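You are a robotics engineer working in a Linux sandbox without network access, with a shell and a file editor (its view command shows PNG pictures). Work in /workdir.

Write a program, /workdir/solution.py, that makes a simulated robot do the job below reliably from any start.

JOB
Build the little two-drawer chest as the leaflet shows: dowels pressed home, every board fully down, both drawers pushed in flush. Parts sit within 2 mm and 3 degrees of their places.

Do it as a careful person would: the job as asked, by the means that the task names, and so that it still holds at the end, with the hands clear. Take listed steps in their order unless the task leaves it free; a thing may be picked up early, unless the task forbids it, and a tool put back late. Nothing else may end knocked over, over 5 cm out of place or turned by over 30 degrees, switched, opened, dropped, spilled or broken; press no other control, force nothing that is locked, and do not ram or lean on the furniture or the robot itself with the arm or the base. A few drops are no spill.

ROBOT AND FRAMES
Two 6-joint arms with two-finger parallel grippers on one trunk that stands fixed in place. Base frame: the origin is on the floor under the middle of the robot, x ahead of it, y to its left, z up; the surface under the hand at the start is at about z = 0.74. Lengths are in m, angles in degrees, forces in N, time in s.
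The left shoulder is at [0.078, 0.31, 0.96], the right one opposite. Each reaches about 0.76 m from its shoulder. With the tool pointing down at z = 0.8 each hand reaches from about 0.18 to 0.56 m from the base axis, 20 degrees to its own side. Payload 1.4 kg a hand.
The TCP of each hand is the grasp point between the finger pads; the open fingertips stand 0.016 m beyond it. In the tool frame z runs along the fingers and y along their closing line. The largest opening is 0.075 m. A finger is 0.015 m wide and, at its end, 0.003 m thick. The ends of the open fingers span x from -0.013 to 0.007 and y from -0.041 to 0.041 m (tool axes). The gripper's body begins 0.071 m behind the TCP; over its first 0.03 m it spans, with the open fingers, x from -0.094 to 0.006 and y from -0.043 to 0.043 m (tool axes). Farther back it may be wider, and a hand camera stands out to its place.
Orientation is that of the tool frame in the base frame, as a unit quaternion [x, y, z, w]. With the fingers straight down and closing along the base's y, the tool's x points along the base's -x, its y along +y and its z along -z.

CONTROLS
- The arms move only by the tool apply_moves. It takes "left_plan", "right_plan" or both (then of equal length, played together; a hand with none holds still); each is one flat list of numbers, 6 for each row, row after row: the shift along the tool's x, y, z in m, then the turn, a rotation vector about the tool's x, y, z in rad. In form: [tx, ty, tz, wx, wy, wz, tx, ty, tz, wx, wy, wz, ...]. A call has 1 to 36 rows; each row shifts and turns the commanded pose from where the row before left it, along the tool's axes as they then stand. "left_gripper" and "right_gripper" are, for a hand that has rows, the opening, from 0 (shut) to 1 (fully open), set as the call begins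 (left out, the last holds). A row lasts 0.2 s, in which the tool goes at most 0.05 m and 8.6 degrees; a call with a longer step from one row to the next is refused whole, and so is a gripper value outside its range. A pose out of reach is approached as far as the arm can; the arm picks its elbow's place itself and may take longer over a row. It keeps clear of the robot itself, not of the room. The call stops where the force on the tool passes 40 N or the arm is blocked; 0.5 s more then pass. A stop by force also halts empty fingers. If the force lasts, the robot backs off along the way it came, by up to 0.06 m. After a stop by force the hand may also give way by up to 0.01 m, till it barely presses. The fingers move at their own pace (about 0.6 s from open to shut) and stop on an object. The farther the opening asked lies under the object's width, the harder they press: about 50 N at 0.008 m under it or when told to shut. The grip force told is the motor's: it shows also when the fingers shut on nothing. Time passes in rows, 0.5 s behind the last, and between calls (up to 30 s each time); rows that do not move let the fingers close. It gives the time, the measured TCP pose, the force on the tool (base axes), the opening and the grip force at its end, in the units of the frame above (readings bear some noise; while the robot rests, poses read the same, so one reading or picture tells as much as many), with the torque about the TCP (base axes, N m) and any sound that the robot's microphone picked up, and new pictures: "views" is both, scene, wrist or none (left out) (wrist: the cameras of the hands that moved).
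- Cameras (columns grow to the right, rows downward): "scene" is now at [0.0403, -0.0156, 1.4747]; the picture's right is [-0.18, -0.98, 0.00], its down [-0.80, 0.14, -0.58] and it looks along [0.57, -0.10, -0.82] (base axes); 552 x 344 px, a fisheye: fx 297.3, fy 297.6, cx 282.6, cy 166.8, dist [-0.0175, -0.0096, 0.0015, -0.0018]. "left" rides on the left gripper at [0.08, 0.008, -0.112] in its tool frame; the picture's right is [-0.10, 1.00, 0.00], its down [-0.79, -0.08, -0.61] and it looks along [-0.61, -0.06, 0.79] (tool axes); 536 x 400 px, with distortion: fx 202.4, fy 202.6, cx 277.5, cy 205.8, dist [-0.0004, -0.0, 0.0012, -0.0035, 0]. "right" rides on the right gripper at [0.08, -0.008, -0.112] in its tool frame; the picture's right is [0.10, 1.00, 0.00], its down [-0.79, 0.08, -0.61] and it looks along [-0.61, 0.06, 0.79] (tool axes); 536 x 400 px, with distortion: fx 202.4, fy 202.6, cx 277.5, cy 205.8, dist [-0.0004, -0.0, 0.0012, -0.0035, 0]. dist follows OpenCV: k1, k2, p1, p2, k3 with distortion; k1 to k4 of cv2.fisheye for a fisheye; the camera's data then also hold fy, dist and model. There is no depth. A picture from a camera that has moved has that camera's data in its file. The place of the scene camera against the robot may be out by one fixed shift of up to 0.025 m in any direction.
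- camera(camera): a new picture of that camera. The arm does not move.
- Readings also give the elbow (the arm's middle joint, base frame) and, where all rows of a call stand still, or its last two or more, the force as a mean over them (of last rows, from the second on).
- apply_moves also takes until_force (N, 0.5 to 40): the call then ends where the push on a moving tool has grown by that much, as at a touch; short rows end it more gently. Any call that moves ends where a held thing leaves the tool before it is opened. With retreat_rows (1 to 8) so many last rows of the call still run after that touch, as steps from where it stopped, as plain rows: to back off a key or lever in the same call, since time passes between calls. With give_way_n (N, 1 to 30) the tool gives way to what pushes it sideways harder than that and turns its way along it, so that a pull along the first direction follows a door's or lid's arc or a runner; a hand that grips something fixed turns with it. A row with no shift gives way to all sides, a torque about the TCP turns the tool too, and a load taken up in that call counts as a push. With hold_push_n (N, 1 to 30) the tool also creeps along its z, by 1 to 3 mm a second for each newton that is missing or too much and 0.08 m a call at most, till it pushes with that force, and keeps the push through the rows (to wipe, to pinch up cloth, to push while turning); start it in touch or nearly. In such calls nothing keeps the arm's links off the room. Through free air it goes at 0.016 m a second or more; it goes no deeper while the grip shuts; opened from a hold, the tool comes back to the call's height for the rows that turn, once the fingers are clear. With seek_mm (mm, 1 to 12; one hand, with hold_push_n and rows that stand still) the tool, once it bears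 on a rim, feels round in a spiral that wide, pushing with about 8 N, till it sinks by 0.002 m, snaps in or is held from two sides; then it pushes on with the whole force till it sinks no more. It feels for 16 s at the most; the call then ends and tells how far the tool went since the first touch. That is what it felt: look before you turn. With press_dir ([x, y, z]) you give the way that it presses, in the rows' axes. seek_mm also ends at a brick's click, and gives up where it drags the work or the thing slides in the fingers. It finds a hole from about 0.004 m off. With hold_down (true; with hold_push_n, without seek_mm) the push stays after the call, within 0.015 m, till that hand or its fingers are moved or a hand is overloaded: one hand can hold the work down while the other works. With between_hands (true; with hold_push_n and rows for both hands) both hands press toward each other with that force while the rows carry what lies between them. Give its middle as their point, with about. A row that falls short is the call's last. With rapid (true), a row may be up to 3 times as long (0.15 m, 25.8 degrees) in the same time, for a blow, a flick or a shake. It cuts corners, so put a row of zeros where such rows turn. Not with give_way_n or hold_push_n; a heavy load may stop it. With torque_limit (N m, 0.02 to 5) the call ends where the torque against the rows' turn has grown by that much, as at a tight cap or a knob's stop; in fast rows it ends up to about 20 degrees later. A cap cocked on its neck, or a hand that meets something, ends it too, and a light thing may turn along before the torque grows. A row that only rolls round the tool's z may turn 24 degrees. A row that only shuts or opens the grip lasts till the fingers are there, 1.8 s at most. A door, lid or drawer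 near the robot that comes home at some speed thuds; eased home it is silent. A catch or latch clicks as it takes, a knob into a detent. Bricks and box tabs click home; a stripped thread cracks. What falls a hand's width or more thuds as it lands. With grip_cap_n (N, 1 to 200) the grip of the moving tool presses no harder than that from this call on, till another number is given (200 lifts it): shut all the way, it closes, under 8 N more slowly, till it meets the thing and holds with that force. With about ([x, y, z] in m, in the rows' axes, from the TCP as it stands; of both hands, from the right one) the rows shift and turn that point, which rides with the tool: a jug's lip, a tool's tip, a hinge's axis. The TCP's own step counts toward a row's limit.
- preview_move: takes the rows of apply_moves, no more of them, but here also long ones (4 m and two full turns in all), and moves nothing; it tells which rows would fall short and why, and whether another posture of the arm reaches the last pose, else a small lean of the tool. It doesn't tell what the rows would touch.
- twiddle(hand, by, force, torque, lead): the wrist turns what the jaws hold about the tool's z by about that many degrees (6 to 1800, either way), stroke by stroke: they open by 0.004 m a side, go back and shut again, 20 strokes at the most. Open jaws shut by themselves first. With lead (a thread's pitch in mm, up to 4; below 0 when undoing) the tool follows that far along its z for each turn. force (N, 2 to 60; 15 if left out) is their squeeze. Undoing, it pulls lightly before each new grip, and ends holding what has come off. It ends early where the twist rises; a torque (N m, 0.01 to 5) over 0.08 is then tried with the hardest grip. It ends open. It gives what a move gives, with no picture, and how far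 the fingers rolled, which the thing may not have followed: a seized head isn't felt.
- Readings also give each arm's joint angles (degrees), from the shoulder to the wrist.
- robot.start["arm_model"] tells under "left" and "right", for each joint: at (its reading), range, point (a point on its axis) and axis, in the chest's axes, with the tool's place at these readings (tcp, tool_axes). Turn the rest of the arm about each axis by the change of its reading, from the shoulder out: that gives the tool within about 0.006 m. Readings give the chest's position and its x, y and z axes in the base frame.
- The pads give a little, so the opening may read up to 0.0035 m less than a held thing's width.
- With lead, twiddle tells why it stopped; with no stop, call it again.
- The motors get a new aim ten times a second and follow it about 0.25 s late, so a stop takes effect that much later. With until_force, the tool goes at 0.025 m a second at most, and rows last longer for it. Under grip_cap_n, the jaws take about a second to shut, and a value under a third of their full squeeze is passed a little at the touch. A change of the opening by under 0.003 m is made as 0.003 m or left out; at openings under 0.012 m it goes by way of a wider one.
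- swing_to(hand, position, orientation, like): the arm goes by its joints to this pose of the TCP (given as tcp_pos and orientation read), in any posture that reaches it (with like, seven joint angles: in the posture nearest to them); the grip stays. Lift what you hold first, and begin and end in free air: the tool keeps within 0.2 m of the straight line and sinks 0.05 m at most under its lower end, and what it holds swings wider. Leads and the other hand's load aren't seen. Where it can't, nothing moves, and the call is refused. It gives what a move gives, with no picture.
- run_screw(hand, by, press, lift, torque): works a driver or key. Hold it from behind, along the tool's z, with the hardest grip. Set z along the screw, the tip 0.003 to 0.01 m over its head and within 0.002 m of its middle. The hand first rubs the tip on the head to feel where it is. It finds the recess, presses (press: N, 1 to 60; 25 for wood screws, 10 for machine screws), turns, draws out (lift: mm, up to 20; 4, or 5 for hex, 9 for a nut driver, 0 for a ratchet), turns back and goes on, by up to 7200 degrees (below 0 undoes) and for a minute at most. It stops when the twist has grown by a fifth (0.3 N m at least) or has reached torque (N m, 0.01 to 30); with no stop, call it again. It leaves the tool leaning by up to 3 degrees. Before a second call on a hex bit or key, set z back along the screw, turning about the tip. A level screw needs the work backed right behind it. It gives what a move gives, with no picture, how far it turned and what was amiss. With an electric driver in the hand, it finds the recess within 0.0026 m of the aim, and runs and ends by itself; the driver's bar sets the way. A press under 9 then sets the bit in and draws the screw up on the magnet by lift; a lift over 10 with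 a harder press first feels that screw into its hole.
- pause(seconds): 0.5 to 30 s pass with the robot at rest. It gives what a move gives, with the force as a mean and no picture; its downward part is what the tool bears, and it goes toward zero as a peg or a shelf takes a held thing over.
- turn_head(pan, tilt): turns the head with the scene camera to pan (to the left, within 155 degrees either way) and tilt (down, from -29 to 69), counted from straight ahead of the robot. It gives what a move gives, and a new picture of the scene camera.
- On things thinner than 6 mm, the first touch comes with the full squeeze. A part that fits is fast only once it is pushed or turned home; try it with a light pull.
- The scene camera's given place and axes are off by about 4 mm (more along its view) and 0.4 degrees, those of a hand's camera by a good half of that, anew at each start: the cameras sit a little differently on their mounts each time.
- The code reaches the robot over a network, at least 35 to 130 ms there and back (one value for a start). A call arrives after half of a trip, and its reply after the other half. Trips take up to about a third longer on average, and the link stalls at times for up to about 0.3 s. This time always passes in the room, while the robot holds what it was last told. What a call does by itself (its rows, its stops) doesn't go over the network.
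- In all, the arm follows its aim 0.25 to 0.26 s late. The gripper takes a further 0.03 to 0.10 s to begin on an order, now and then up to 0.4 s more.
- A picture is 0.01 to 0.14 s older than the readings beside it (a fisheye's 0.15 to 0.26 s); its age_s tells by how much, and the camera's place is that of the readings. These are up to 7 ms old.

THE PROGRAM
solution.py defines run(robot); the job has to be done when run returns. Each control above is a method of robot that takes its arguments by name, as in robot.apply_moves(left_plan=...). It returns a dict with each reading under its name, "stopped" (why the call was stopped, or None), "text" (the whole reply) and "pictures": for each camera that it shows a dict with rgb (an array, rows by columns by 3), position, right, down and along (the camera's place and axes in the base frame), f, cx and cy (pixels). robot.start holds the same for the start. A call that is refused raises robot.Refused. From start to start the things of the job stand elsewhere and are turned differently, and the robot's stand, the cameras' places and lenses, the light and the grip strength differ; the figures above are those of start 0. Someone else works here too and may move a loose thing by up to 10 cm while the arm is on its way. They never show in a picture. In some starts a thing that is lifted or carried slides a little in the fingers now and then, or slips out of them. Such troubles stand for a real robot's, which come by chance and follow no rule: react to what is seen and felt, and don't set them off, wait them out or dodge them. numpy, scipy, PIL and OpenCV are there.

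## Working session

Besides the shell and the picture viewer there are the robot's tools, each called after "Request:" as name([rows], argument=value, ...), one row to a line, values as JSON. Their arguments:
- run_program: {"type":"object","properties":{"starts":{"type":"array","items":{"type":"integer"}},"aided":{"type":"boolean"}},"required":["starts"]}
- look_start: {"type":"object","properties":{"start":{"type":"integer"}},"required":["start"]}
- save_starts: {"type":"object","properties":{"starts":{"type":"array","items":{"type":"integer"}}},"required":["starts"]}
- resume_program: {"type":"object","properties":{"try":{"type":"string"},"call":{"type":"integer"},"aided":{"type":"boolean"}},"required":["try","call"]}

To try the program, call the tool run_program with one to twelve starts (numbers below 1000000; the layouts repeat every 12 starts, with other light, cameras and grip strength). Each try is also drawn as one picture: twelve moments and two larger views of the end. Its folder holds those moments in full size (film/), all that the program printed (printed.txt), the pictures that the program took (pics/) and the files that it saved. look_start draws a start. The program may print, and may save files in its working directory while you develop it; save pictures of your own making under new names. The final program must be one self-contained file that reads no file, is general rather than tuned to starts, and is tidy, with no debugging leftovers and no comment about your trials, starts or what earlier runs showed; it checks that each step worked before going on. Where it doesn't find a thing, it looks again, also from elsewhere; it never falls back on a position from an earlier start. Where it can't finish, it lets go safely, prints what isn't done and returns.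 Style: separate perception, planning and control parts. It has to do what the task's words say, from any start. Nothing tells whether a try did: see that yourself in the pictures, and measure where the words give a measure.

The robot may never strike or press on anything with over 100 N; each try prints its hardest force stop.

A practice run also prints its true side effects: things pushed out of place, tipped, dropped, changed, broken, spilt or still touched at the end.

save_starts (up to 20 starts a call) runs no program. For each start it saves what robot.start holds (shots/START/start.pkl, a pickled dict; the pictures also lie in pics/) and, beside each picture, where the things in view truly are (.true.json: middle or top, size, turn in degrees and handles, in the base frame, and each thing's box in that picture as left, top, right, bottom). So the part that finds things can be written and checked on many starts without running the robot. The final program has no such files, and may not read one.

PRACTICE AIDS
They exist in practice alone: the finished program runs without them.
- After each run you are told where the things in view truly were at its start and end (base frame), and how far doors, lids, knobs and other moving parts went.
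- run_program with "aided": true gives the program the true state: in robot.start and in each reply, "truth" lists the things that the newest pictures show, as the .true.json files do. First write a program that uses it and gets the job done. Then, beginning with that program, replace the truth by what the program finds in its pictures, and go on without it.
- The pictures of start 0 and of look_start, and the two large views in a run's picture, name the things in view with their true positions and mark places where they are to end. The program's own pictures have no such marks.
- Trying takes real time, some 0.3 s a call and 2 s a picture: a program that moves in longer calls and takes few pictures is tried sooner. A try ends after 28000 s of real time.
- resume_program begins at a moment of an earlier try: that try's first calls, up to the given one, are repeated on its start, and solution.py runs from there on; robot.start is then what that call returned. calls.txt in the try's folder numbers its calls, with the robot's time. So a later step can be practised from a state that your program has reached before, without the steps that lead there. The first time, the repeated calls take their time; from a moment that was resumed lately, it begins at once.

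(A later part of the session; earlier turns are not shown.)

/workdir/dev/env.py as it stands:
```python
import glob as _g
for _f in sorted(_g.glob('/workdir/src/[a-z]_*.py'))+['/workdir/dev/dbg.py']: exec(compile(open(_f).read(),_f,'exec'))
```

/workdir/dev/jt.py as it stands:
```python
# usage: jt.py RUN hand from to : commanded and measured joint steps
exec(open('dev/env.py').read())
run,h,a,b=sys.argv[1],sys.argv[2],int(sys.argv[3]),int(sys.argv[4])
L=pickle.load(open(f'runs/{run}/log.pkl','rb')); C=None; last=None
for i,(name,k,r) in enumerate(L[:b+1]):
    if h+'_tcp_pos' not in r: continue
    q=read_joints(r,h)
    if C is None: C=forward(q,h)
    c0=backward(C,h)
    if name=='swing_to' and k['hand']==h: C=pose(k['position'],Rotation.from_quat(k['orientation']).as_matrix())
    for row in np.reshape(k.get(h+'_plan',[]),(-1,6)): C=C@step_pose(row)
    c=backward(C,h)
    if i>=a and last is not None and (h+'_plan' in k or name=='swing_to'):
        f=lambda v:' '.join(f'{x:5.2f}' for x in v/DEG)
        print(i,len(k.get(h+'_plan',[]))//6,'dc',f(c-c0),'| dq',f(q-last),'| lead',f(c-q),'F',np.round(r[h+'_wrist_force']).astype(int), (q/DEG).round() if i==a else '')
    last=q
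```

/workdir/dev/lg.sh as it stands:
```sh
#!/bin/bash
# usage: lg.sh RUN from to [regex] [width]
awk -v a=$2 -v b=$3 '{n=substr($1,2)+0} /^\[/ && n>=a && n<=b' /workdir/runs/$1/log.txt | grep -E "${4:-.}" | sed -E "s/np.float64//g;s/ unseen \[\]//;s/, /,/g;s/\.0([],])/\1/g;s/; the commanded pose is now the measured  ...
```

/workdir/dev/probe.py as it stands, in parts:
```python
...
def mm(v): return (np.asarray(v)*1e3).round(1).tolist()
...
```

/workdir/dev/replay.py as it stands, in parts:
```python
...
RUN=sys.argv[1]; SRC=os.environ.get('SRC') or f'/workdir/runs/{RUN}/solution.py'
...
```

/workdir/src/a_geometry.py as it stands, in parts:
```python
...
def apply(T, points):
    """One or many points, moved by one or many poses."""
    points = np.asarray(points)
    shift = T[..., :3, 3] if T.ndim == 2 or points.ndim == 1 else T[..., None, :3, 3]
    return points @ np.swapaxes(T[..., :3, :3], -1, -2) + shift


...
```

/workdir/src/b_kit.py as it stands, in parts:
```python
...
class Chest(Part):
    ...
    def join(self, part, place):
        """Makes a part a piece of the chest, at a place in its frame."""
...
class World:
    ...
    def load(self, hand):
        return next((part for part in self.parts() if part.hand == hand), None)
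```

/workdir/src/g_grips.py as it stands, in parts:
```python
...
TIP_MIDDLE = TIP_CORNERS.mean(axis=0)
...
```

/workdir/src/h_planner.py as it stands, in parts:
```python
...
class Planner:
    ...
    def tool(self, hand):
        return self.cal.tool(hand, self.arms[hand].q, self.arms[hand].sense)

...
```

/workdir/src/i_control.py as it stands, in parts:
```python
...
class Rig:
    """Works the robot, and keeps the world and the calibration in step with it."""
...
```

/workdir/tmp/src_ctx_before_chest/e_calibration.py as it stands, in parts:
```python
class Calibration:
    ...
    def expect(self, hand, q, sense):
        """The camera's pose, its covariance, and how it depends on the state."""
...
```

```bash
cd /workdir; cat > dev/innov.py <<'E'
_look=Rig.look
def look(self,*hands):
    b={}
    for h in hands:
        a=self.arms[h]; T,S,_=self.cal.expect(h,a.q,a.sense); tip=apply(self.cal.fingers[h],TIP_MIDDLE); J=np.c_[np.eye(3),np.cross(np.eye(3),tip).T]
        b[h]=(apply(self.tool(h),TIP_MIDDLE),np.sqrt(np.trace(J@S@J.T)))
    r=_look(self,*hands)
    for h in hands: open(f'/tmp/innov_{RUN}.txt','a').write(f'{P.n} {h[0]} {b[h][1]*1e3:.1f} {np.linalg.norm(apply(self.tool(h),TIP_MIDDLE)-b[h][0])*1e3:.1f} {mm(apply(self.tool(h),TIP_MIDDLE)-b[h][0])}\n')
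    return r
Rig.look=look
E
rm -f /tmp/innov_*; ls runs/027_start72 | head -20; (timeout 550 python3 dev/replay.py 027_start72 dev/innov.py > /tmp/rp72.txt 2>&1 &) ; dev/lg.sh 027_start82 768 802 '.' 200; python3 dev/jt.py 027_start82 right 760 775
```

```text
calls.txt
draw_board_near.ck
film
film.png
log.pkl
log.txt
ov
pics
printed.txt
solution.py
768 glide drawer ([-35.9,64.8,18.6],[0.1,0.8,-0.1]) [0,0,0]
769 glide drawer ([-15,62.9,17.1],[-0.4,0.1,0.3]) [-2,0,0]
771 fingers r 15.6 15.5 tip [-11.5,60.2,69.6]
772   ! {'right hand out of reach,approached as far as the arm can': 'row 1 (row 1: the arm would meet the other arm; short by 0.004 m and 0.0 degrees)'}
772 TROUBLE right hand out of reach,approached as far as the arm can
772 == recover
776   ! {'right hand out of reach,approached as far as the arm can': 'row 2 (row 2: the arm would meet the other arm; short by 0.007 m and 0.0 degrees)'}
776 TROUBLE right hand out of reach,approached as far as the arm can
776 vantage l drawer 0.6 [-69.8,55.6,203.8]
776 vantage r drawer 0.6 [-110.5,91,218.2]
778   ! {'right hand out of reach,approached as far as the arm can': 'row 2 (row 2: the arm would meet the other arm; short by 0.008 m and 0.0 degrees)'}
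778 TROUBLE right hand out of reach,approached as far as the arm can
778 == recover
782   ! {'right hand out of reach,approached as far as the arm can': 'row 2 (row 2: the arm would meet the other arm; short by 0.007 m and 0.0 degrees)'}
782 TROUBLE right hand out of reach,approached as far as the arm can
782 vantage l drawer 0.6 [-106.2,126.9,179.3]
782 vantage r drawer 0.6 [-125,36.1,206]
784   ! {'right hand out of reach,approached as far as the arm can': 'row 1 (row 1: the arm would meet the other arm; short by 0.003 m and 0.0 degrees)'}
784 TROUBLE right hand out of reach,approached as far as the arm can
784 == recover
786 TROUBLE swing_to was refused: it found no way there; nothing moved
788   ! {'right hand out of reach,approached as far as the arm can': 'row 1 (row 1: the arm would meet the other arm; short by 0.004 m and 0.0 degrees)'}
788 TROUBLE right hand out of reach,approached as far as the arm can
788 vantage l drawer 0.7 [-123,18.7,223.3]
788 vantage r drawer 0.7 [-116.4,-34.7,221.4]
789 TROUBLE swing_to was refused: it found no way there; nothing moved
790   ! {'right hand out of reach,approached as far as the arm can': 'row 1 (row 1: the arm would meet the other arm; short by 0.004 m and 0.0 degrees)'}
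790 TROUBLE right hand out of reach,approached as far as the arm can
790 == recover
792 TROUBLE swing_to was refused: it found no way there; nothing moved
794   ! {'right hand out of reach,approached as far as the arm can': 'row 1 (row 1: the arm would meet the other arm; short by 0.003 m and 0.0 degrees)'}
794 TROUBLE right hand out of reach,approached as far as the arm can
794 vantage l drawer 0.6 [-88.5,115,185.7]
794 vantage r drawer 0.8 [-64.2,-71.9,262.9]
795 TROUBLE swing_to was refused: it found no way there; nothing moved
796   ! {'right hand out of reach,approached as far as the arm can': 'row 1 (row 1: the arm would meet the other arm; short by 0.004 m and 0.0 degrees)'}
796 TROUBLE right hand out of reach,approached as far as the arm can
796 == recover
798 TROUBLE swing_to was refused: it found no way there; nothing moved
800   ! {'right hand out of reach,approached as far as the arm can': 'row 1 (row 1: the arm would meet the other arm; short by 0.003 m and 0.0 degrees)'}
800 TROUBLE right hand out of reach,approached as far as the arm can
800 vantage l drawer 0.7 [-114.8,132.1,188.5]
800 vantage r drawer 0.6 [-109,-9.3,203.8]
760 3 dc  0.16 -0.25 -0.21  1.05 -0.20 -0.00 | dq  0.33 -0.11 -0.10  0.48 -0.12  0.15 | lead  0.16 -0.37 -0.24  0.13 -0.45  0.12 F [ 3  2 -3] [ 52.  23. 106.  34. -15. -31.]
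761 3 dc -0.51 -0.15  0.00  0.00  0.00  0.00 | dq -0.34 -0.15  0.05 -0.03  0.02 -0.03 | lead -0.02 -0.37 -0.28  0.16 -0.46  0.15 F [ 1  1 -2] 
762 2 dc -0.17 -0.00  0.00 -0.00 -0.09  0.00 | dq -0.18 -0.13 -0.02  0.16 -0.01 -0.04 | lead -0.00 -0.24 -0.26 -0.00 -0.54  0.19 F [ 1  1 -2] 
763 3 dc -0.00  0.64 -0.00 -0.96  0.00 -0.00 | dq -0.09  0.19  0.00 -0.20 -0.24  0.06 | lead  0.09  0.21 -0.26 -0.77 -0.29  0.13 F [-2 -1  0] 
764 1 dc  0.00  0.00  0.00  0.00  0.00  0.00 | dq  0.00  0.00  0.00  0.00  0.00  0.00 | lead  0.09  0.21 -0.26 -0.77 -0.29  0.13 F [-1 -2  0] 
765 9 dc -2.36  2.73 -3.96  2.98 -0.34 -3.04 | dq -2.44  2.49 -3.49  1.63 -0.35 -2.25 | lead  0.17  0.45 -0.73  0.59 -0.28 -0.65 F [-4 -3 -1] 
766 9 dc -2.44  3.16 -4.94  2.60 -0.55 -2.60 | dq -2.24  3.07 -4.79  2.48 -0.37 -2.65 | lead -0.02  0.53 -0.89  0.71 -0.45 -0.60 F [-3 -3 -2] 
767 9 dc -2.42  3.39 -5.13  2.41 -0.69 -2.36 | dq -2.39  3.45 -5.33  2.55 -0.60 -2.39 | lead -0.06  0.47 -0.69  0.57 -0.54 -0.57 F [-3 -3 -1] 
768 8 dc -0.18  0.65  1.15 -3.69  2.08 -0.39 | dq -0.42  0.97  0.61 -2.30  0.77 -0.66 | lead  0.18  0.15 -0.15 -0.82  0.77 -0.30 F [0 0 0] 
769 9 dc -1.94  3.15 -4.65  2.54  0.26 -2.12 | dq -1.71  2.86 -4.42  2.01  0.37 -2.30 | lead -0.05  0.44 -0.38 -0.29  0.66 -0.11 F [-2  0  0] 
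770 2 dc  0.05 -0.44  0.38  0.29 -0.66  0.11 | dq -0.03 -0.09  0.12 -0.09 -0.20 -0.01 | lead  0.03  0.09 -0.12  0.09  0.20  0.01 F [1 1 1] 
771 1 dc  0.00  0.00  0.00  0.00  0.00  0.00 | dq -0.18  0.00  0.29  0.05 -0.09 -0.01 | lead  0.21  0.09 -0.42  0.04  0.30  0.02 F [1 2 0] 
772 8 dc -0.37 -3.53 -5.69  9.26 -0.82  0.00 | dq -0.01 -0.00  0.00  0.01 -0.00 -0.00 | lead -0.15 -3.44 -6.10  9.29 -0.52  0.02 F [2 2 0] 
774 0 dc  0.14  3.44  6.09 -9.28  0.53 -0.03 | dq  0.03  0.02  0.02 -0.01 -0.00  0.01 | lead -0.03 -0.02 -0.02  0.01  0.00 -0.01 F [1 0 0] 
775 2 dc  0.03  0.02  0.02 -0.01 -0.00  0.01 | dq  0.00  0.00  0.00  0.00  0.00  0.00 | lead  0.00  0.00  0.00 -0.00  0.00  0.00 F [1 1 0] 
```

```bash
cd /workdir; sleep 200; cat /tmp/rp72.txt | tail -3; python3 - <<'E'
import numpy as np
rows=[l.split(None,4) for l in open('/tmp/innov_027_start72.txt')]
s=np.array([[float(r[2]),float(r[3])] for r in rows]); n=np.array([int(r[0]) for r in rows])
print(len(s),n.max())
for lo,hi in ((0,1),(1,1.5),(1.5,2),(2,2.5),(2.5,3),(3,4),(4,6),(6,99)):
    m=(s[:,0]>=lo)&(s[:,0]<hi)
    if m.any(): print(lo,hi,m.sum(),np.percentile(s[m,1],[50,90,100]).round(1))
for r in rows:
    if float(r[3])>4.5 or r[0] in('366',): print(*r,end='')
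E
```

```text
KeyError: 'left'

calls 309 t 612.0 cpu 68
100 304
0 1 14 [0.1 0.3 0.4]
1 1.5 3 [0.5 0.6 0.6]
1.5 2 19 [0.8 1.7 2.8]
2 2.5 28 [1.2 2.4 3.3]
2.5 3 19 [1.7 3.1 3.3]
3 4 7 [2.9 4.6 6.1]
4 6 7 [3.1 4.9 5.7]
6 99 3 [13.  22.6 25. ]
4 l 42.5 13.0 [-12.0, -2.0, -4.6]
15 r 39.4 25.0 [-15.1, -18.6, -7.3]
58 r 4.0 5.7 [-5.5, 1.0, -1.5]
65 l 3.7 6.1 [5.1, 2.8, -1.9]
```

```bash
cd /workdir; grep -h "TROUBLE" runs/*/log.txt | sed -E 's/^\[[0-9]+ [0-9]+s\] //; s/[0-9]+/N/g' | cut -c1-110 | sort | uniq -c | sort -rn | head -40; grep -l "slipped\|leaves the tool\|left the tool" runs/*/log.txt runs/*/calls.txt runs/*/printed.txt; grep -h "  ! " runs/*/log.txt | sed -E 's/^\[[0-9]+ [0-9]+s\] //; s/-?[0-9.]+/N/g' | cut -c1-170 | sort | uniq -c | sort -rn | head -30
```

```text
     21 TROUBLE the chest is nowhere to be seen
     18 TROUBLE no hand can look there
     14 TROUBLE the dowel has not found its hole
     12 TROUBLE right hand out of reach, approached as far as the arm can
      9 TROUBLE left hand out of reach, approached as far as the arm can
      8 TROUBLE swing_to was refused: it found no way there; nothing moved
      8 TROUBLE stopped in row N (right hand): the force on the tool passed its limit at N N (the readings are from af
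      7 TROUBLE the top has not found its pegs
      7 TROUBLE the drawer has caught on its way in
      7 TROUBLE the back has not found its grooves
      6 TROUBLE the right fingers have missed their hold
      6 TROUBLE no loose dowel can be taken
      5 TROUBLE the right side does not go fully down
      5 TROUBLE the left fingers have missed their hold
      5 TROUBLE the back does not go fully down
      3 TROUBLE the drawer is not where it was
      2 TROUBLE the step makes no headway
      2 TROUBLE the right side has not found its pegs
      2 TROUBLE the left side does not go fully down
      1 TROUBLE the back is not fully down
      1 TROUBLE stopped in row N (right hand): the held thing left the tool; the commanded pose is now the measured on
      1 TROUBLE stopped in row N (right hand): the arm was blocked; the commanded pose is now the measured one
      1 TROUBLE stopped in row N (left hand): the arm was blocked; the commanded pose is now the measured one
      1 TROUBLE stopped in row N (left hand): it sank and bears again, or is held from two sides; the commanded pose i
runs/025_start68/log.txt
runs/014_start10/printed.txt
     39   ! {'stopped': 'stopped in row N (left hand): it sank and bears again, or is held from two sides; the commanded pose is now the measured one', 'the left tool went since 
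     25   ! {'stopped': 'stopped in row N (right hand): it sank and bears again, or is held from two sides; the commanded pose is now the measured one', 'the right tool went sinc
     19   ! {'the left tool went since the first touch': [N, N, N]}
     12   ! {'the right tool went since the first touch': [N, N, N]}
     11   ! {'right hand out of reach, approached as far as the arm can': 'row N (row N: the arm would meet the other arm; short by N m and N degrees)'}
      8   ! {'stopped': 'stopped in row N (right hand): the force on the tool passed its limit at N N (the readings are from after the stop); the commanded pose is now the measur
      5   ! {'left hand out of reach, approached as far as the arm can': "row N (row N: the arm would meet the robot's body; short by N m and N degrees)"}
      4   ! {'heard': 'snap'}
      3   ! {'left hand out of reach, approached as far as the arm can': 'row N (row N: the arm would meet the other arm; short by N m and N degrees)'}
      1   ! {'stopped': 'stopped in row N (right hand): the held thing left the tool; the commanded pose is now the measured one', 'stopped in row N (right hand)': 'the held thin
      1   ! {'stopped': 'stopped in row N (right hand): the arm was blocked; the commanded pose is now the measured one', 'stopped in row N (right hand)': 'the arm was blocked; t
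      1   ! {'stopped': 'stopped in row N (left hand): the arm was blocked; the commanded pose is now the measured one', 'stopped in row N (left hand)': 'the arm was blocked; the
      1   ! {'right hand out of reach, approached as far as the arm can': 'row N (row N: the arm is stretched; short by N m and N degrees)'}
      1   ! {'left hand out of reach, approached as far as the arm can': 'row N (row N: joint N at its end (N is at the shoulder); short by N m and N degrees)'}
      1   ! {'heard': 'pop, pop'}
      1   ! {'heard': 'pop'}
```

```bash
cd /workdir; grep -n "left the tool" runs/025_start68/log.txt | cut -c1-200; n=$(grep "left the tool" runs/025_start68/log.txt | head -1 | sed -E 's/^\[([0-9]+).*/\1/'); dev/lg.sh 025_start68 $((n-14)) $((n+10)) . 200; grep -B3 -A3 "slipped\|left the tool" runs/014_start10/printed.txt | cut -c1-200 | head -20; grep -l "pop" runs/*/log.txt; grep -h "== pick\|== take" runs/02[0-7]*/log.txt | wc -l;  ls runs | awk -F_ '{print $1}' | uniq -c | tr '\n' ' '
```

```text
231:[372 782s]   ! {'stopped': 'stopped in row 6 (right hand): the held thing left the tool; the commanded pose is now the measured one', 'stopped in row 6 (right hand)': 'the held thing left the tool
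232:[372 782s] TROUBLE stopped in row 6 (right hand): the held thing left the tool; the commanded pose is now the measured one
358 look r [(135,168)] unseen [('dowel',(12,5))]
362 settle r [1,0.8,1]
363 look r [(151,187)] unseen [('dowel',(13,5))]
365 fingers r 0.0 28.1 tip [119.7,-148.9,4.3]
367 look r [(199,230)] unseen [('dowel',(19,9))] ('held',(19,9),[0.8,0,15.6],[0,1,0])
367 == lay_out ('right',[0.8,0,15.6],[0,1,0],30.0)
369 look r [(184,209)] unseen [('dowel',(19,9))] ('held',(19,9),[0.8,0,15.6],[0,1,0])
371 settle r [-1.1,-0.2,-1.7]
372   ! {'stopped': 'row 6 (right hand): the held thing left the tool'}
372 TROUBLE row 6 (right hand): the held thing left the tool
372 == recover
374 fingers l 30.5 30.6 tip [-125.1,538.7,201.6]
378 fingers r 10.0 10.1 tip [-130.4,-58.8,43.4]
381 look r [(217,235)]
381 TROUBLE no hand can look there
381 == recover
    T fluted dowel [0.557, -0.292, 0.753] -79.0 90 [0.748, 0.758]
land [-5.1 -0.2 -2.6] [-0.1 -0.3 -2. ] [-2.  -1.5  8.3]
[-5.2 -1.1 -1.2]
   ! 30 stopped in row 4 (right hand): the held thing left the tool; the commanded pose is now the measured one [('stopped in row 4 (right hand)', 'the held thing left the tool; the commanded pose is 
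drag [-5.6 -3.4 -9.7] [ 0.4  0.2 -0.9] [-0.6  0.8  1.5]
[ -6.4  -1.8 -10.8]
press 8 [-13.7  -3.4 -21.7] [ 0.3 -0.2 -5.6] [-1.6  0.3 24. ] None
runs/025_start68/log.txt
runs/027_start73/log.txt
304
      1 002       1 003       1 004       1 005       1 006       1 007       1 008       3 009      12 010       1 011       1 012       1 013       1 014       1 015       1 016       1 017       1 018       1 019       2 020       3 021       3 022       3 023       6 024       6 025       1 026       6 027 
```

```bash
cd /workdir; cat > dev/jumps.py <<'E'
import pickle,glob,sys,numpy as np
for r in sorted(glob.glob('runs/'+sys.argv[1]+'_start*')):
    try: L=pickle.load(open(r+'/log.pkl','rb'))
    except Exception: continue
    out=[]
    for i in range(1,len(L)):
        a,b=L[i-1][2],L[i][2]
        if 'truth' not in a or 'truth' not in b or b.get('pictures') or 'left_tcp_pos' not in a or 'left_tcp_pos' not in b or len(a['truth'])!=len(b['truth']): continue
        bd=[np.linalg.norm(np.subtract(s['centre'],t['centre'])) for s,t in zip(a['truth'],b['truth']) if 'work board' in s['name']]
        if bd and bd[0]>0.003 : continue
        if 'left_plan' in L[i][1] and 'right_plan' in L[i][1] and i>3: continue
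        for s,t in zip(a['truth'],b['truth']):
            d=np.linalg.norm(np.subtract(s['centre'],t['centre']))
            if s['name']==t['name'] and d>0.008:
                near=min(np.linalg.norm(np.subtract(e[h+'_tcp_pos'],x['centre'])) for e,x in ((a,s),(b,t)) for h in ('left','right'))
                held=any(e[h+'_grasp_force']>5 and e[h+'_width']>0.001 and np.linalg.norm(np.subtract(e[h+'_tcp_pos'],x['centre']))<0.13 for e,x in ((a,s),(b,t)) for h in ('left','right'))
                if not held: out.append(f"{i} {s['name']} {s['centre']}->{t['centre']} d={d*1e3:.0f} near={near*1e3:.0f} yaw {s['yaw']}->{t['yaw']}")
    if out: print(r,len(L)); print('   '+'\n   '.join(out[:5]))
E
python3 dev/jumps.py '0*' | cut -c1-170 | head -100
```

```text
runs/006_start0 170
   161 folded teal t-shirt [0.568, -0.478, 0.75]->[0.56, -0.483, 0.771] d=23 near=353 yaw -91.0->-89.0
runs/007_start0 25
   21 folded teal t-shirt [0.56, -0.483, 0.771]->[0.568, -0.478, 0.75] d=23 near=363 yaw -89.0->-91.0
runs/009_start15 48
   1 folded teal t-shirt [0.519, -0.478, 0.75]->[0.51, -0.483, 0.771] d=23 near=324 yaw -91.0->-89.0
runs/009_start3 48
   1 folded teal t-shirt [0.519, -0.478, 0.75]->[0.51, -0.483, 0.771] d=23 near=325 yaw -91.0->-89.0
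runs/010_start2 10
   2 folded teal t-shirt [0.518, -0.328, 0.75]->[0.51, -0.333, 0.771] d=23 near=323 yaw -91.0->-89.0
runs/010_start3 10
   1 folded teal t-shirt [0.519, -0.478, 0.75]->[0.51, -0.483, 0.771] d=23 near=325 yaw -91.0->-89.0
runs/010_start4 10
   2 folded teal t-shirt [0.518, -0.328, 0.75]->[0.51, -0.333, 0.771] d=23 near=328 yaw -91.0->-89.0
runs/014_start10 45
   16 folded teal t-shirt [0.518, -0.578, 0.75]->[0.51, -0.583, 0.771] d=23 near=327 yaw -91.0->-89.0
   17 folded teal t-shirt [0.51, -0.583, 0.771]->[0.518, -0.578, 0.75] d=23 near=368 yaw -89.0->-91.0
   35 fluted dowel [0.558, -0.175, 0.77]->[0.548, -0.151, 0.77] d=26 near=42 yaw -66.0->-66.0
   37 fluted dowel [0.545, -0.146, 0.77]->[0.498, -0.063, 0.753] d=97 near=46 yaw -67.0->-10.0
runs/015_start22 45
   16 folded teal t-shirt [0.518, -0.578, 0.75]->[0.51, -0.583, 0.771] d=23 near=325 yaw -91.0->-89.0
   17 folded teal t-shirt [0.51, -0.583, 0.771]->[0.518, -0.578, 0.75] d=23 near=366 yaw -89.0->-91.0
   21 folded teal t-shirt [0.518, -0.578, 0.75]->[0.51, -0.583, 0.771] d=23 near=362 yaw -91.0->-89.0
runs/020_start24 53
   44 trinket drawer [0.478, -0.28, 0.785]->[0.488, -0.22, 0.815] d=68 near=75 yaw -101.0->-102.0
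   46 trinket drawer [0.488, -0.22, 0.815]->[0.464, -0.225, 0.82] d=25 near=32 yaw -102.0->-70.0
   46 fluted dowel [0.545, -0.209, 0.753]->[0.537, -0.179, 0.753] d=31 near=78 yaw -15.0->155.0
runs/020_start35 52
   41 folded teal t-shirt [0.568, -0.578, 0.75]->[0.56, -0.583, 0.771] d=23 near=367 yaw -91.0->-89.0
   44 trinket drawer [0.478, -0.382, 0.785]->[0.492, -0.349, 0.812] d=45 near=39 yaw -112.0->-110.0
   44 folded teal t-shirt [0.568, -0.578, 0.75]->[0.56, -0.583, 0.771] d=23 near=282 yaw -91.0->-89.0
   46 trinket drawer [0.492, -0.349, 0.812]->[0.509, -0.306, 0.811] d=46 near=39 yaw -110.0->-110.0
   48 folded teal t-shirt [0.56, -0.583, 0.771]->[0.568, -0.578, 0.75] d=23 near=337 yaw -89.0->-91.0
runs/023_start27 65
   36 folded teal t-shirt [0.519, -0.478, 0.75]->[0.51, -0.483, 0.771] d=23 near=344 yaw -91.0->-89.0
   49 folded teal t-shirt [0.519, -0.478, 0.75]->[0.51, -0.483, 0.771] d=23 near=357 yaw -91.0->-89.0
   49 folded teal t-shirt [0.51, -0.483, 0.771]->[0.519, -0.478, 0.75] d=23 near=359 yaw -89.0->-91.0
runs/023_start34 90
   47 folded teal t-shirt [0.518, -0.578, 0.75]->[0.51, -0.583, 0.771] d=23 near=369 yaw -91.0->-89.0
   47 folded teal t-shirt [0.51, -0.583, 0.771]->[0.518, -0.578, 0.75] d=23 near=371 yaw -89.0->-91.0
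   52 folded teal t-shirt [0.51, -0.583, 0.771]->[0.518, -0.578, 0.75] d=23 near=291 yaw -89.0->-91.0
runs/023_start42 60
   33 folded teal t-shirt [0.518, -0.578, 0.75]->[0.51, -0.583, 0.771] d=23 near=360 yaw -91.0->-89.0
   44 folded teal t-shirt [0.518, -0.578, 0.75]->[0.51, -0.583, 0.771] d=23 near=373 yaw -91.0->-89.0
   44 folded teal t-shirt [0.51, -0.583, 0.771]->[0.518, -0.578, 0.75] d=23 near=375 yaw -89.0->-91.0
runs/024_start49 51
   48 folded teal t-shirt [0.518, -0.428, 0.75]->[0.51, -0.433, 0.771] d=23 near=387 yaw -91.0->-89.0
   48 folded teal t-shirt [0.51, -0.433, 0.771]->[0.518, -0.428, 0.75] d=23 near=388 yaw -89.0->-91.0
runs/024_start51 57
   36 folded teal t-shirt [0.51, -0.483, 0.771]->[0.519, -0.478, 0.75] d=23 near=347 yaw -89.0->-91.0
   54 folded teal t-shirt [0.519, -0.478, 0.75]->[0.51, -0.483, 0.771] d=23 near=360 yaw -91.0->-89.0
   54 folded teal t-shirt [0.51, -0.483, 0.771]->[0.519, -0.478, 0.75] d=23 near=361 yaw -89.0->-91.0
runs/024_start53 902
   47 folded teal t-shirt [0.518, -0.378, 0.75]->[0.51, -0.383, 0.771] d=23 near=390 yaw -91.0->-89.0
   47 folded teal t-shirt [0.51, -0.383, 0.771]->[0.518, -0.378, 0.75] d=23 near=392 yaw -89.0->-91.0
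   184 folded teal t-shirt [0.51, -0.383, 0.771]->[0.518, -0.378, 0.75] d=23 near=338 yaw -89.0->-91.0
   258 folded teal t-shirt [0.518, -0.378, 0.75]->[0.51, -0.383, 0.771] d=23 near=339 yaw -91.0->-89.0
   282 folded teal t-shirt [0.51, -0.383, 0.771]->[0.518, -0.378, 0.75] d=23 near=338 yaw -89.0->-91.0
runs/024_start54 53
   50 folded teal t-shirt [0.518, -0.578, 0.75]->[0.51, -0.583, 0.771] d=23 near=383 yaw -91.0->-89.0
   50 folded teal t-shirt [0.51, -0.583, 0.771]->[0.518, -0.578, 0.75] d=23 near=384 yaw -89.0->-91.0
runs/024_start58 51
   48 folded teal t-shirt [0.518, -0.578, 0.75]->[0.51, -0.583, 0.771] d=23 near=371 yaw -91.0->-89.0
   48 folded teal t-shirt [0.51, -0.583, 0.771]->[0.518, -0.578, 0.75] d=23 near=373 yaw -89.0->-91.0
runs/024_start59 55
   25 folded teal t-shirt [0.569, -0.578, 0.75]->[0.56, -0.583, 0.771] d=23 near=349 yaw -91.0->-89.0
   52 folded teal t-shirt [0.569, -0.578, 0.75]->[0.56, -0.583, 0.771] d=23 near=378 yaw -91.0->-89.0
   52 folded teal t-shirt [0.56, -0.583, 0.771]->[0.569, -0.578, 0.75] d=23 near=379 yaw -89.0->-91.0
runs/025_start61 277
   46 folded teal t-shirt [0.518, -0.428, 0.75]->[0.51, -0.433, 0.771] d=23 near=370 yaw -91.0->-89.0
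   46 folded teal t-shirt [0.51, -0.433, 0.771]->[0.518, -0.428, 0.75] d=23 near=373 yaw -89.0->-91.0
   225 folded teal t-shirt [0.518, -0.428, 0.75]->[0.51, -0.433, 0.771] d=23 near=355 yaw -91.0->-89.0
runs/025_start63 737
   35 folded teal t-shirt [0.51, -0.483, 0.771]->[0.519, -0.478, 0.75] d=23 near=346 yaw -89.0->-91.0
   49 folded teal t-shirt [0.519, -0.478, 0.75]->[0.51, -0.483, 0.771] d=23 near=352 yaw -91.0->-89.0
   49 folded teal t-shirt [0.51, -0.483, 0.771]->[0.519, -0.478, 0.75] d=23 near=354 yaw -89.0->-91.0
   68 folded teal t-shirt [0.519, -0.478, 0.75]->[0.51, -0.483, 0.771] d=23 near=338 yaw -91.0->-89.0
   68 folded teal t-shirt [0.51, -0.483, 0.771]->[0.519, -0.478, 0.75] d=23 near=336 yaw -89.0->-91.0
runs/025_start65 977
   51 folded teal t-shirt [0.518, -0.378, 0.75]->[0.51, -0.383, 0.771] d=23 near=381 yaw -91.0->-89.0
   70 folded teal t-shirt [0.518, -0.378, 0.75]->[0.51, -0.383, 0.771] d=23 near=314 yaw -91.0->-89.0
   214 folded teal t-shirt [0.518, -0.378, 0.75]->[0.51, -0.383, 0.771] d=23 near=315 yaw -91.0->-89.0
   237 folded teal t-shirt [0.51, -0.383, 0.771]->[0.518, -0.378, 0.75] d=23 near=326 yaw -89.0->-91.0
   237 folded teal t-shirt [0.518, -0.378, 0.75]->[0.51, -0.383, 0.771] d=23 near=328 yaw -91.0->-89.0
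runs/025_start66 933
   49 folded teal t-shirt [0.519, -0.578, 0.75]->[0.51, -0.583, 0.771] d=23 near=371 yaw -91.0->-89.0
   49 folded teal t-shirt [0.51, -0.583, 0.771]->[0.519, -0.578, 0.75] d=23 near=373 yaw -89.0->-91.0
   63 folded teal t-shirt [0.51, -0.583, 0.771]->[0.519, -0.578, 0.75] d=23 near=375 yaw -89.0->-91.0
   75 folded teal t-shirt [0.519, -0.578, 0.75]->[0.51, -0.583, 0.771] d=23 near=386 yaw -91.0->-89.0
   75 folded teal t-shirt [0.51, -0.583, 0.771]->[0.519, -0.578, 0.75] d=23 near=387 yaw -89.0->-91.0
runs/025_start68 817
   45 folded teal t-shirt [0.519, -0.528, 0.75]->[0.51, -0.533, 0.771] d=23 near=358 yaw -91.0->-89.0
   45 folded teal t-shirt [0.51, -0.533, 0.771]->[0.519, -0.528, 0.75] d=23 near=359 yaw -89.0->-91.0
   324 folded teal t-shirt [0.51, -0.533, 0.771]->[0.519, -0.528, 0.75] d=23 near=218 yaw -89.0->-91.0
   331 folded teal t-shirt [0.51, -0.533, 0.771]->[0.519, -0.528, 0.75] d=23 near=366 yaw -89.0->-91.0
   338 folded teal t-shirt [0.519, -0.528, 0.75]->[0.51, -0.533, 0.771] d=23 near=366 yaw -91.0->-89.0
runs/025_start71 320
   25 folded teal t-shirt [0.568, -0.578, 0.75]->[0.56, -0.583, 0.771] d=23 near=348 yaw -91.0->-89.0
   47 folded teal t-shirt [0.568, -0.578, 0.75]->[0.56, -0.583, 0.771] d=23 near=369 yaw -91.0->-89.0
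   47 folded teal t-shirt [0.56, -0.583, 0.771]->[0.568, -0.578, 0.75] d=23 near=371 yaw -89.0->-91.0
```

```bash
cd /workdir; sed -i "s/if s\['name'\]==t\['name'\] and d>0.008:/if s['name']==t['name'] and d>0.008 and 'shirt' not in s['name']:/; s/out\[:5\]/out[:6]/" dev/jumps.py; python3 dev/jumps.py '02[3-9]*' | cut -c1-150 | head -70; tail -c 1500 runs/027_start76/printed.txt
```

```text
runs/024_start53 902
   323 fluted dowel [0.289, 0.063, 0.793]->[0.289, 0.086, 0.793] d=23 near=33 yaw 93.0->-89.0
   323 fluted dowel [0.291, 0.055, 0.793]->[0.288, 0.073, 0.793] d=18 near=22 yaw 89.0->90.0
   517 fluted dowel [0.289, 0.09, 0.793]->[0.285, 0.139, 0.793] d=49 near=37 yaw 94.0->-88.0
   517 fluted dowel [0.287, 0.078, 0.793]->[0.281, 0.103, 0.793] d=26 near=26 yaw 101.0->-82.0
   747 fluted dowel [0.281, 0.103, 0.793]->[0.287, 0.113, 0.793] d=12 near=24 yaw -82.0->-95.0
   797 fluted dowel [0.287, 0.113, 0.793]->[0.297, 0.127, 0.793] d=17 near=22 yaw -95.0->-116.0
runs/025_start65 977
   777 hardboard back [0.544, 0.158, 0.841]->[0.556, 0.159, 0.839] d=12 near=71 yaw -89.0->-89.0
   778 hardboard back [0.556, 0.159, 0.839]->[0.57, 0.162, 0.832] d=16 near=88 yaw -89.0->-89.0
runs/025_start66 933
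   509 fluted dowel [0.412, -0.177, 0.781]->[0.413, -0.192, 0.753] d=32 near=13 yaw 72.0->0.0
   560 fluted dowel [0.403, -0.185, 0.764]->[0.387, -0.174, 0.753] d=22 near=48 yaw -84.0->-126.0
runs/025_start68 817
   633 chest side [0.495, -0.138, 0.808]->[0.495, -0.119, 0.807] d=19 near=58 yaw -89.0->-90.0
   635 chest side [0.495, -0.12, 0.808]->[0.495, -0.138, 0.808] d=18 near=63 yaw -90.0->-90.0
   644 chest side [0.495, -0.137, 0.808]->[0.496, -0.124, 0.808] d=13 near=56 yaw -90.0->-89.0
   646 chest side [0.496, -0.124, 0.808]->[0.495, -0.138, 0.808] d=14 near=63 yaw -90.0->-90.0
   652 chest side [0.495, -0.138, 0.808]->[0.496, -0.128, 0.809] d=10 near=54 yaw -90.0->-89.0
   655 chest side [0.496, -0.127, 0.809]->[0.496, -0.137, 0.808] d=10 near=62 yaw -89.0->-90.0
runs/025_start71 320
   207 chest top [0.316, -0.073, 0.802]->[0.316, -0.069, 0.794] d=9 near=65 yaw -66.0->-67.0
   207 trinket drawer [0.329, -0.194, 0.829]->[0.317, -0.19, 0.826] d=13 near=64 yaw -33.0->-25.0
   232 trinket drawer [0.405, -0.306, 0.807]->[0.407, -0.3, 0.814] d=9 near=50 yaw -10.0->-10.0
   242 trinket drawer [0.411, -0.302, 0.813]->[0.405, -0.31, 0.792] d=23 near=47 yaw -10.0->-9.0
   243 trinket drawer [0.405, -0.31, 0.792]->[0.427, -0.257, 0.801] d=58 near=48 yaw -9.0->7.0
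   245 trinket drawer [0.427, -0.257, 0.801]->[0.426, -0.251, 0.807] d=9 near=48 yaw 7.0->5.0
runs/027_start73 606
   427 fluted dowel [0.698, 0.02, 0.744]->[0.701, 0.031, 0.744] d=11 near=34 yaw 135.0->72.0
   439 fluted dowel [0.7, 0.03, 0.744]->[0.703, 0.039, 0.744] d=9 near=36 yaw 72.0->-111.0
   484 fluted dowel [0.705, 0.05, 0.744]->[0.713, 0.064, 0.744] d=16 near=37 yaw -118.0->57.0
   525 fluted dowel [0.46, 0.228, 0.77]->[0.455, 0.228, 0.794] d=25 near=146 yaw -107.0->-106.0
   525 fluted dowel [0.462, -0.027, 0.77]->[0.461, -0.027, 0.786] d=16 near=148 yaw -131.0->-130.0
runs/027_start76 1119
   442 fluted dowel [0.696, 0.058, 0.744]->[0.685, 0.079, 0.744] d=24 near=19 yaw 14.0->20.0
   470 fluted dowel [0.685, 0.08, 0.744]->[0.674, 0.099, 0.744] d=22 near=21 yaw 19.0->23.0
   1043 chest top [0.483, 0.198, 0.863]->[0.489, 0.197, 0.878] d=16 near=143 yaw -90.0->-89.0
   1045 chest top [0.489, 0.197, 0.878]->[0.484, 0.198, 0.861] d=18 near=188 yaw -89.0->-90.0
runs/027_start78 870
   408 fluted dowel [0.336, -0.196, 0.753]->[0.327, -0.194, 0.753] d=9 near=12 yaw -68.0->84.0
runs/027_start82 928
   715 trinket drawer [0.418, -0.117, 0.802]->[0.438, -0.117, 0.802] d=20 near=85 yaw -92.0->-90.0
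   809 trinket drawer [0.446, 0.011, 0.802]->[0.454, 0.011, 0.802] d=8 near=84 yaw -93.0->-93.0
runs/027_start83 554
   494 chest plinth [0.514, -0.052, 0.757]->[0.514, -0.052, 0.774] d=17 near=135 yaw -90.0->-91.0
   501 chest plinth [0.329, -0.42, 0.883]->[0.343, -0.431, 0.892] d=20 near=147 yaw -124.0->-119.0
   501 fluted dowel [0.353, -0.426, 0.904]->[0.368, -0.434, 0.913] d=19 near=141 yaw -105.0->-100.0
   501 fluted dowel [0.357, -0.297, 0.833]->[0.359, -0.309, 0.836] d=13 near=280 yaw 164.0->170.0
   501 fluted dowel [0.418, -0.327, 0.857]->[0.423, -0.332, 0.861] d=8 near=268 yaw -8.0->-2.0
   503 chest plinth [0.343, -0.431, 0.892]->[0.328, -0.423, 0.883] d=19 near=147 yaw -118.0->-123.0
draw_board_near 50 113; set_dowels 634 1298; stand_uprights 727 1471; fit_back 802 1618; put_top_on 833 1686; slide_drawers_in 1087 2217; put_board_back 1116 2274; <lambda> 1118 2284; calls 1118 t 2284.2 cpu 149
```

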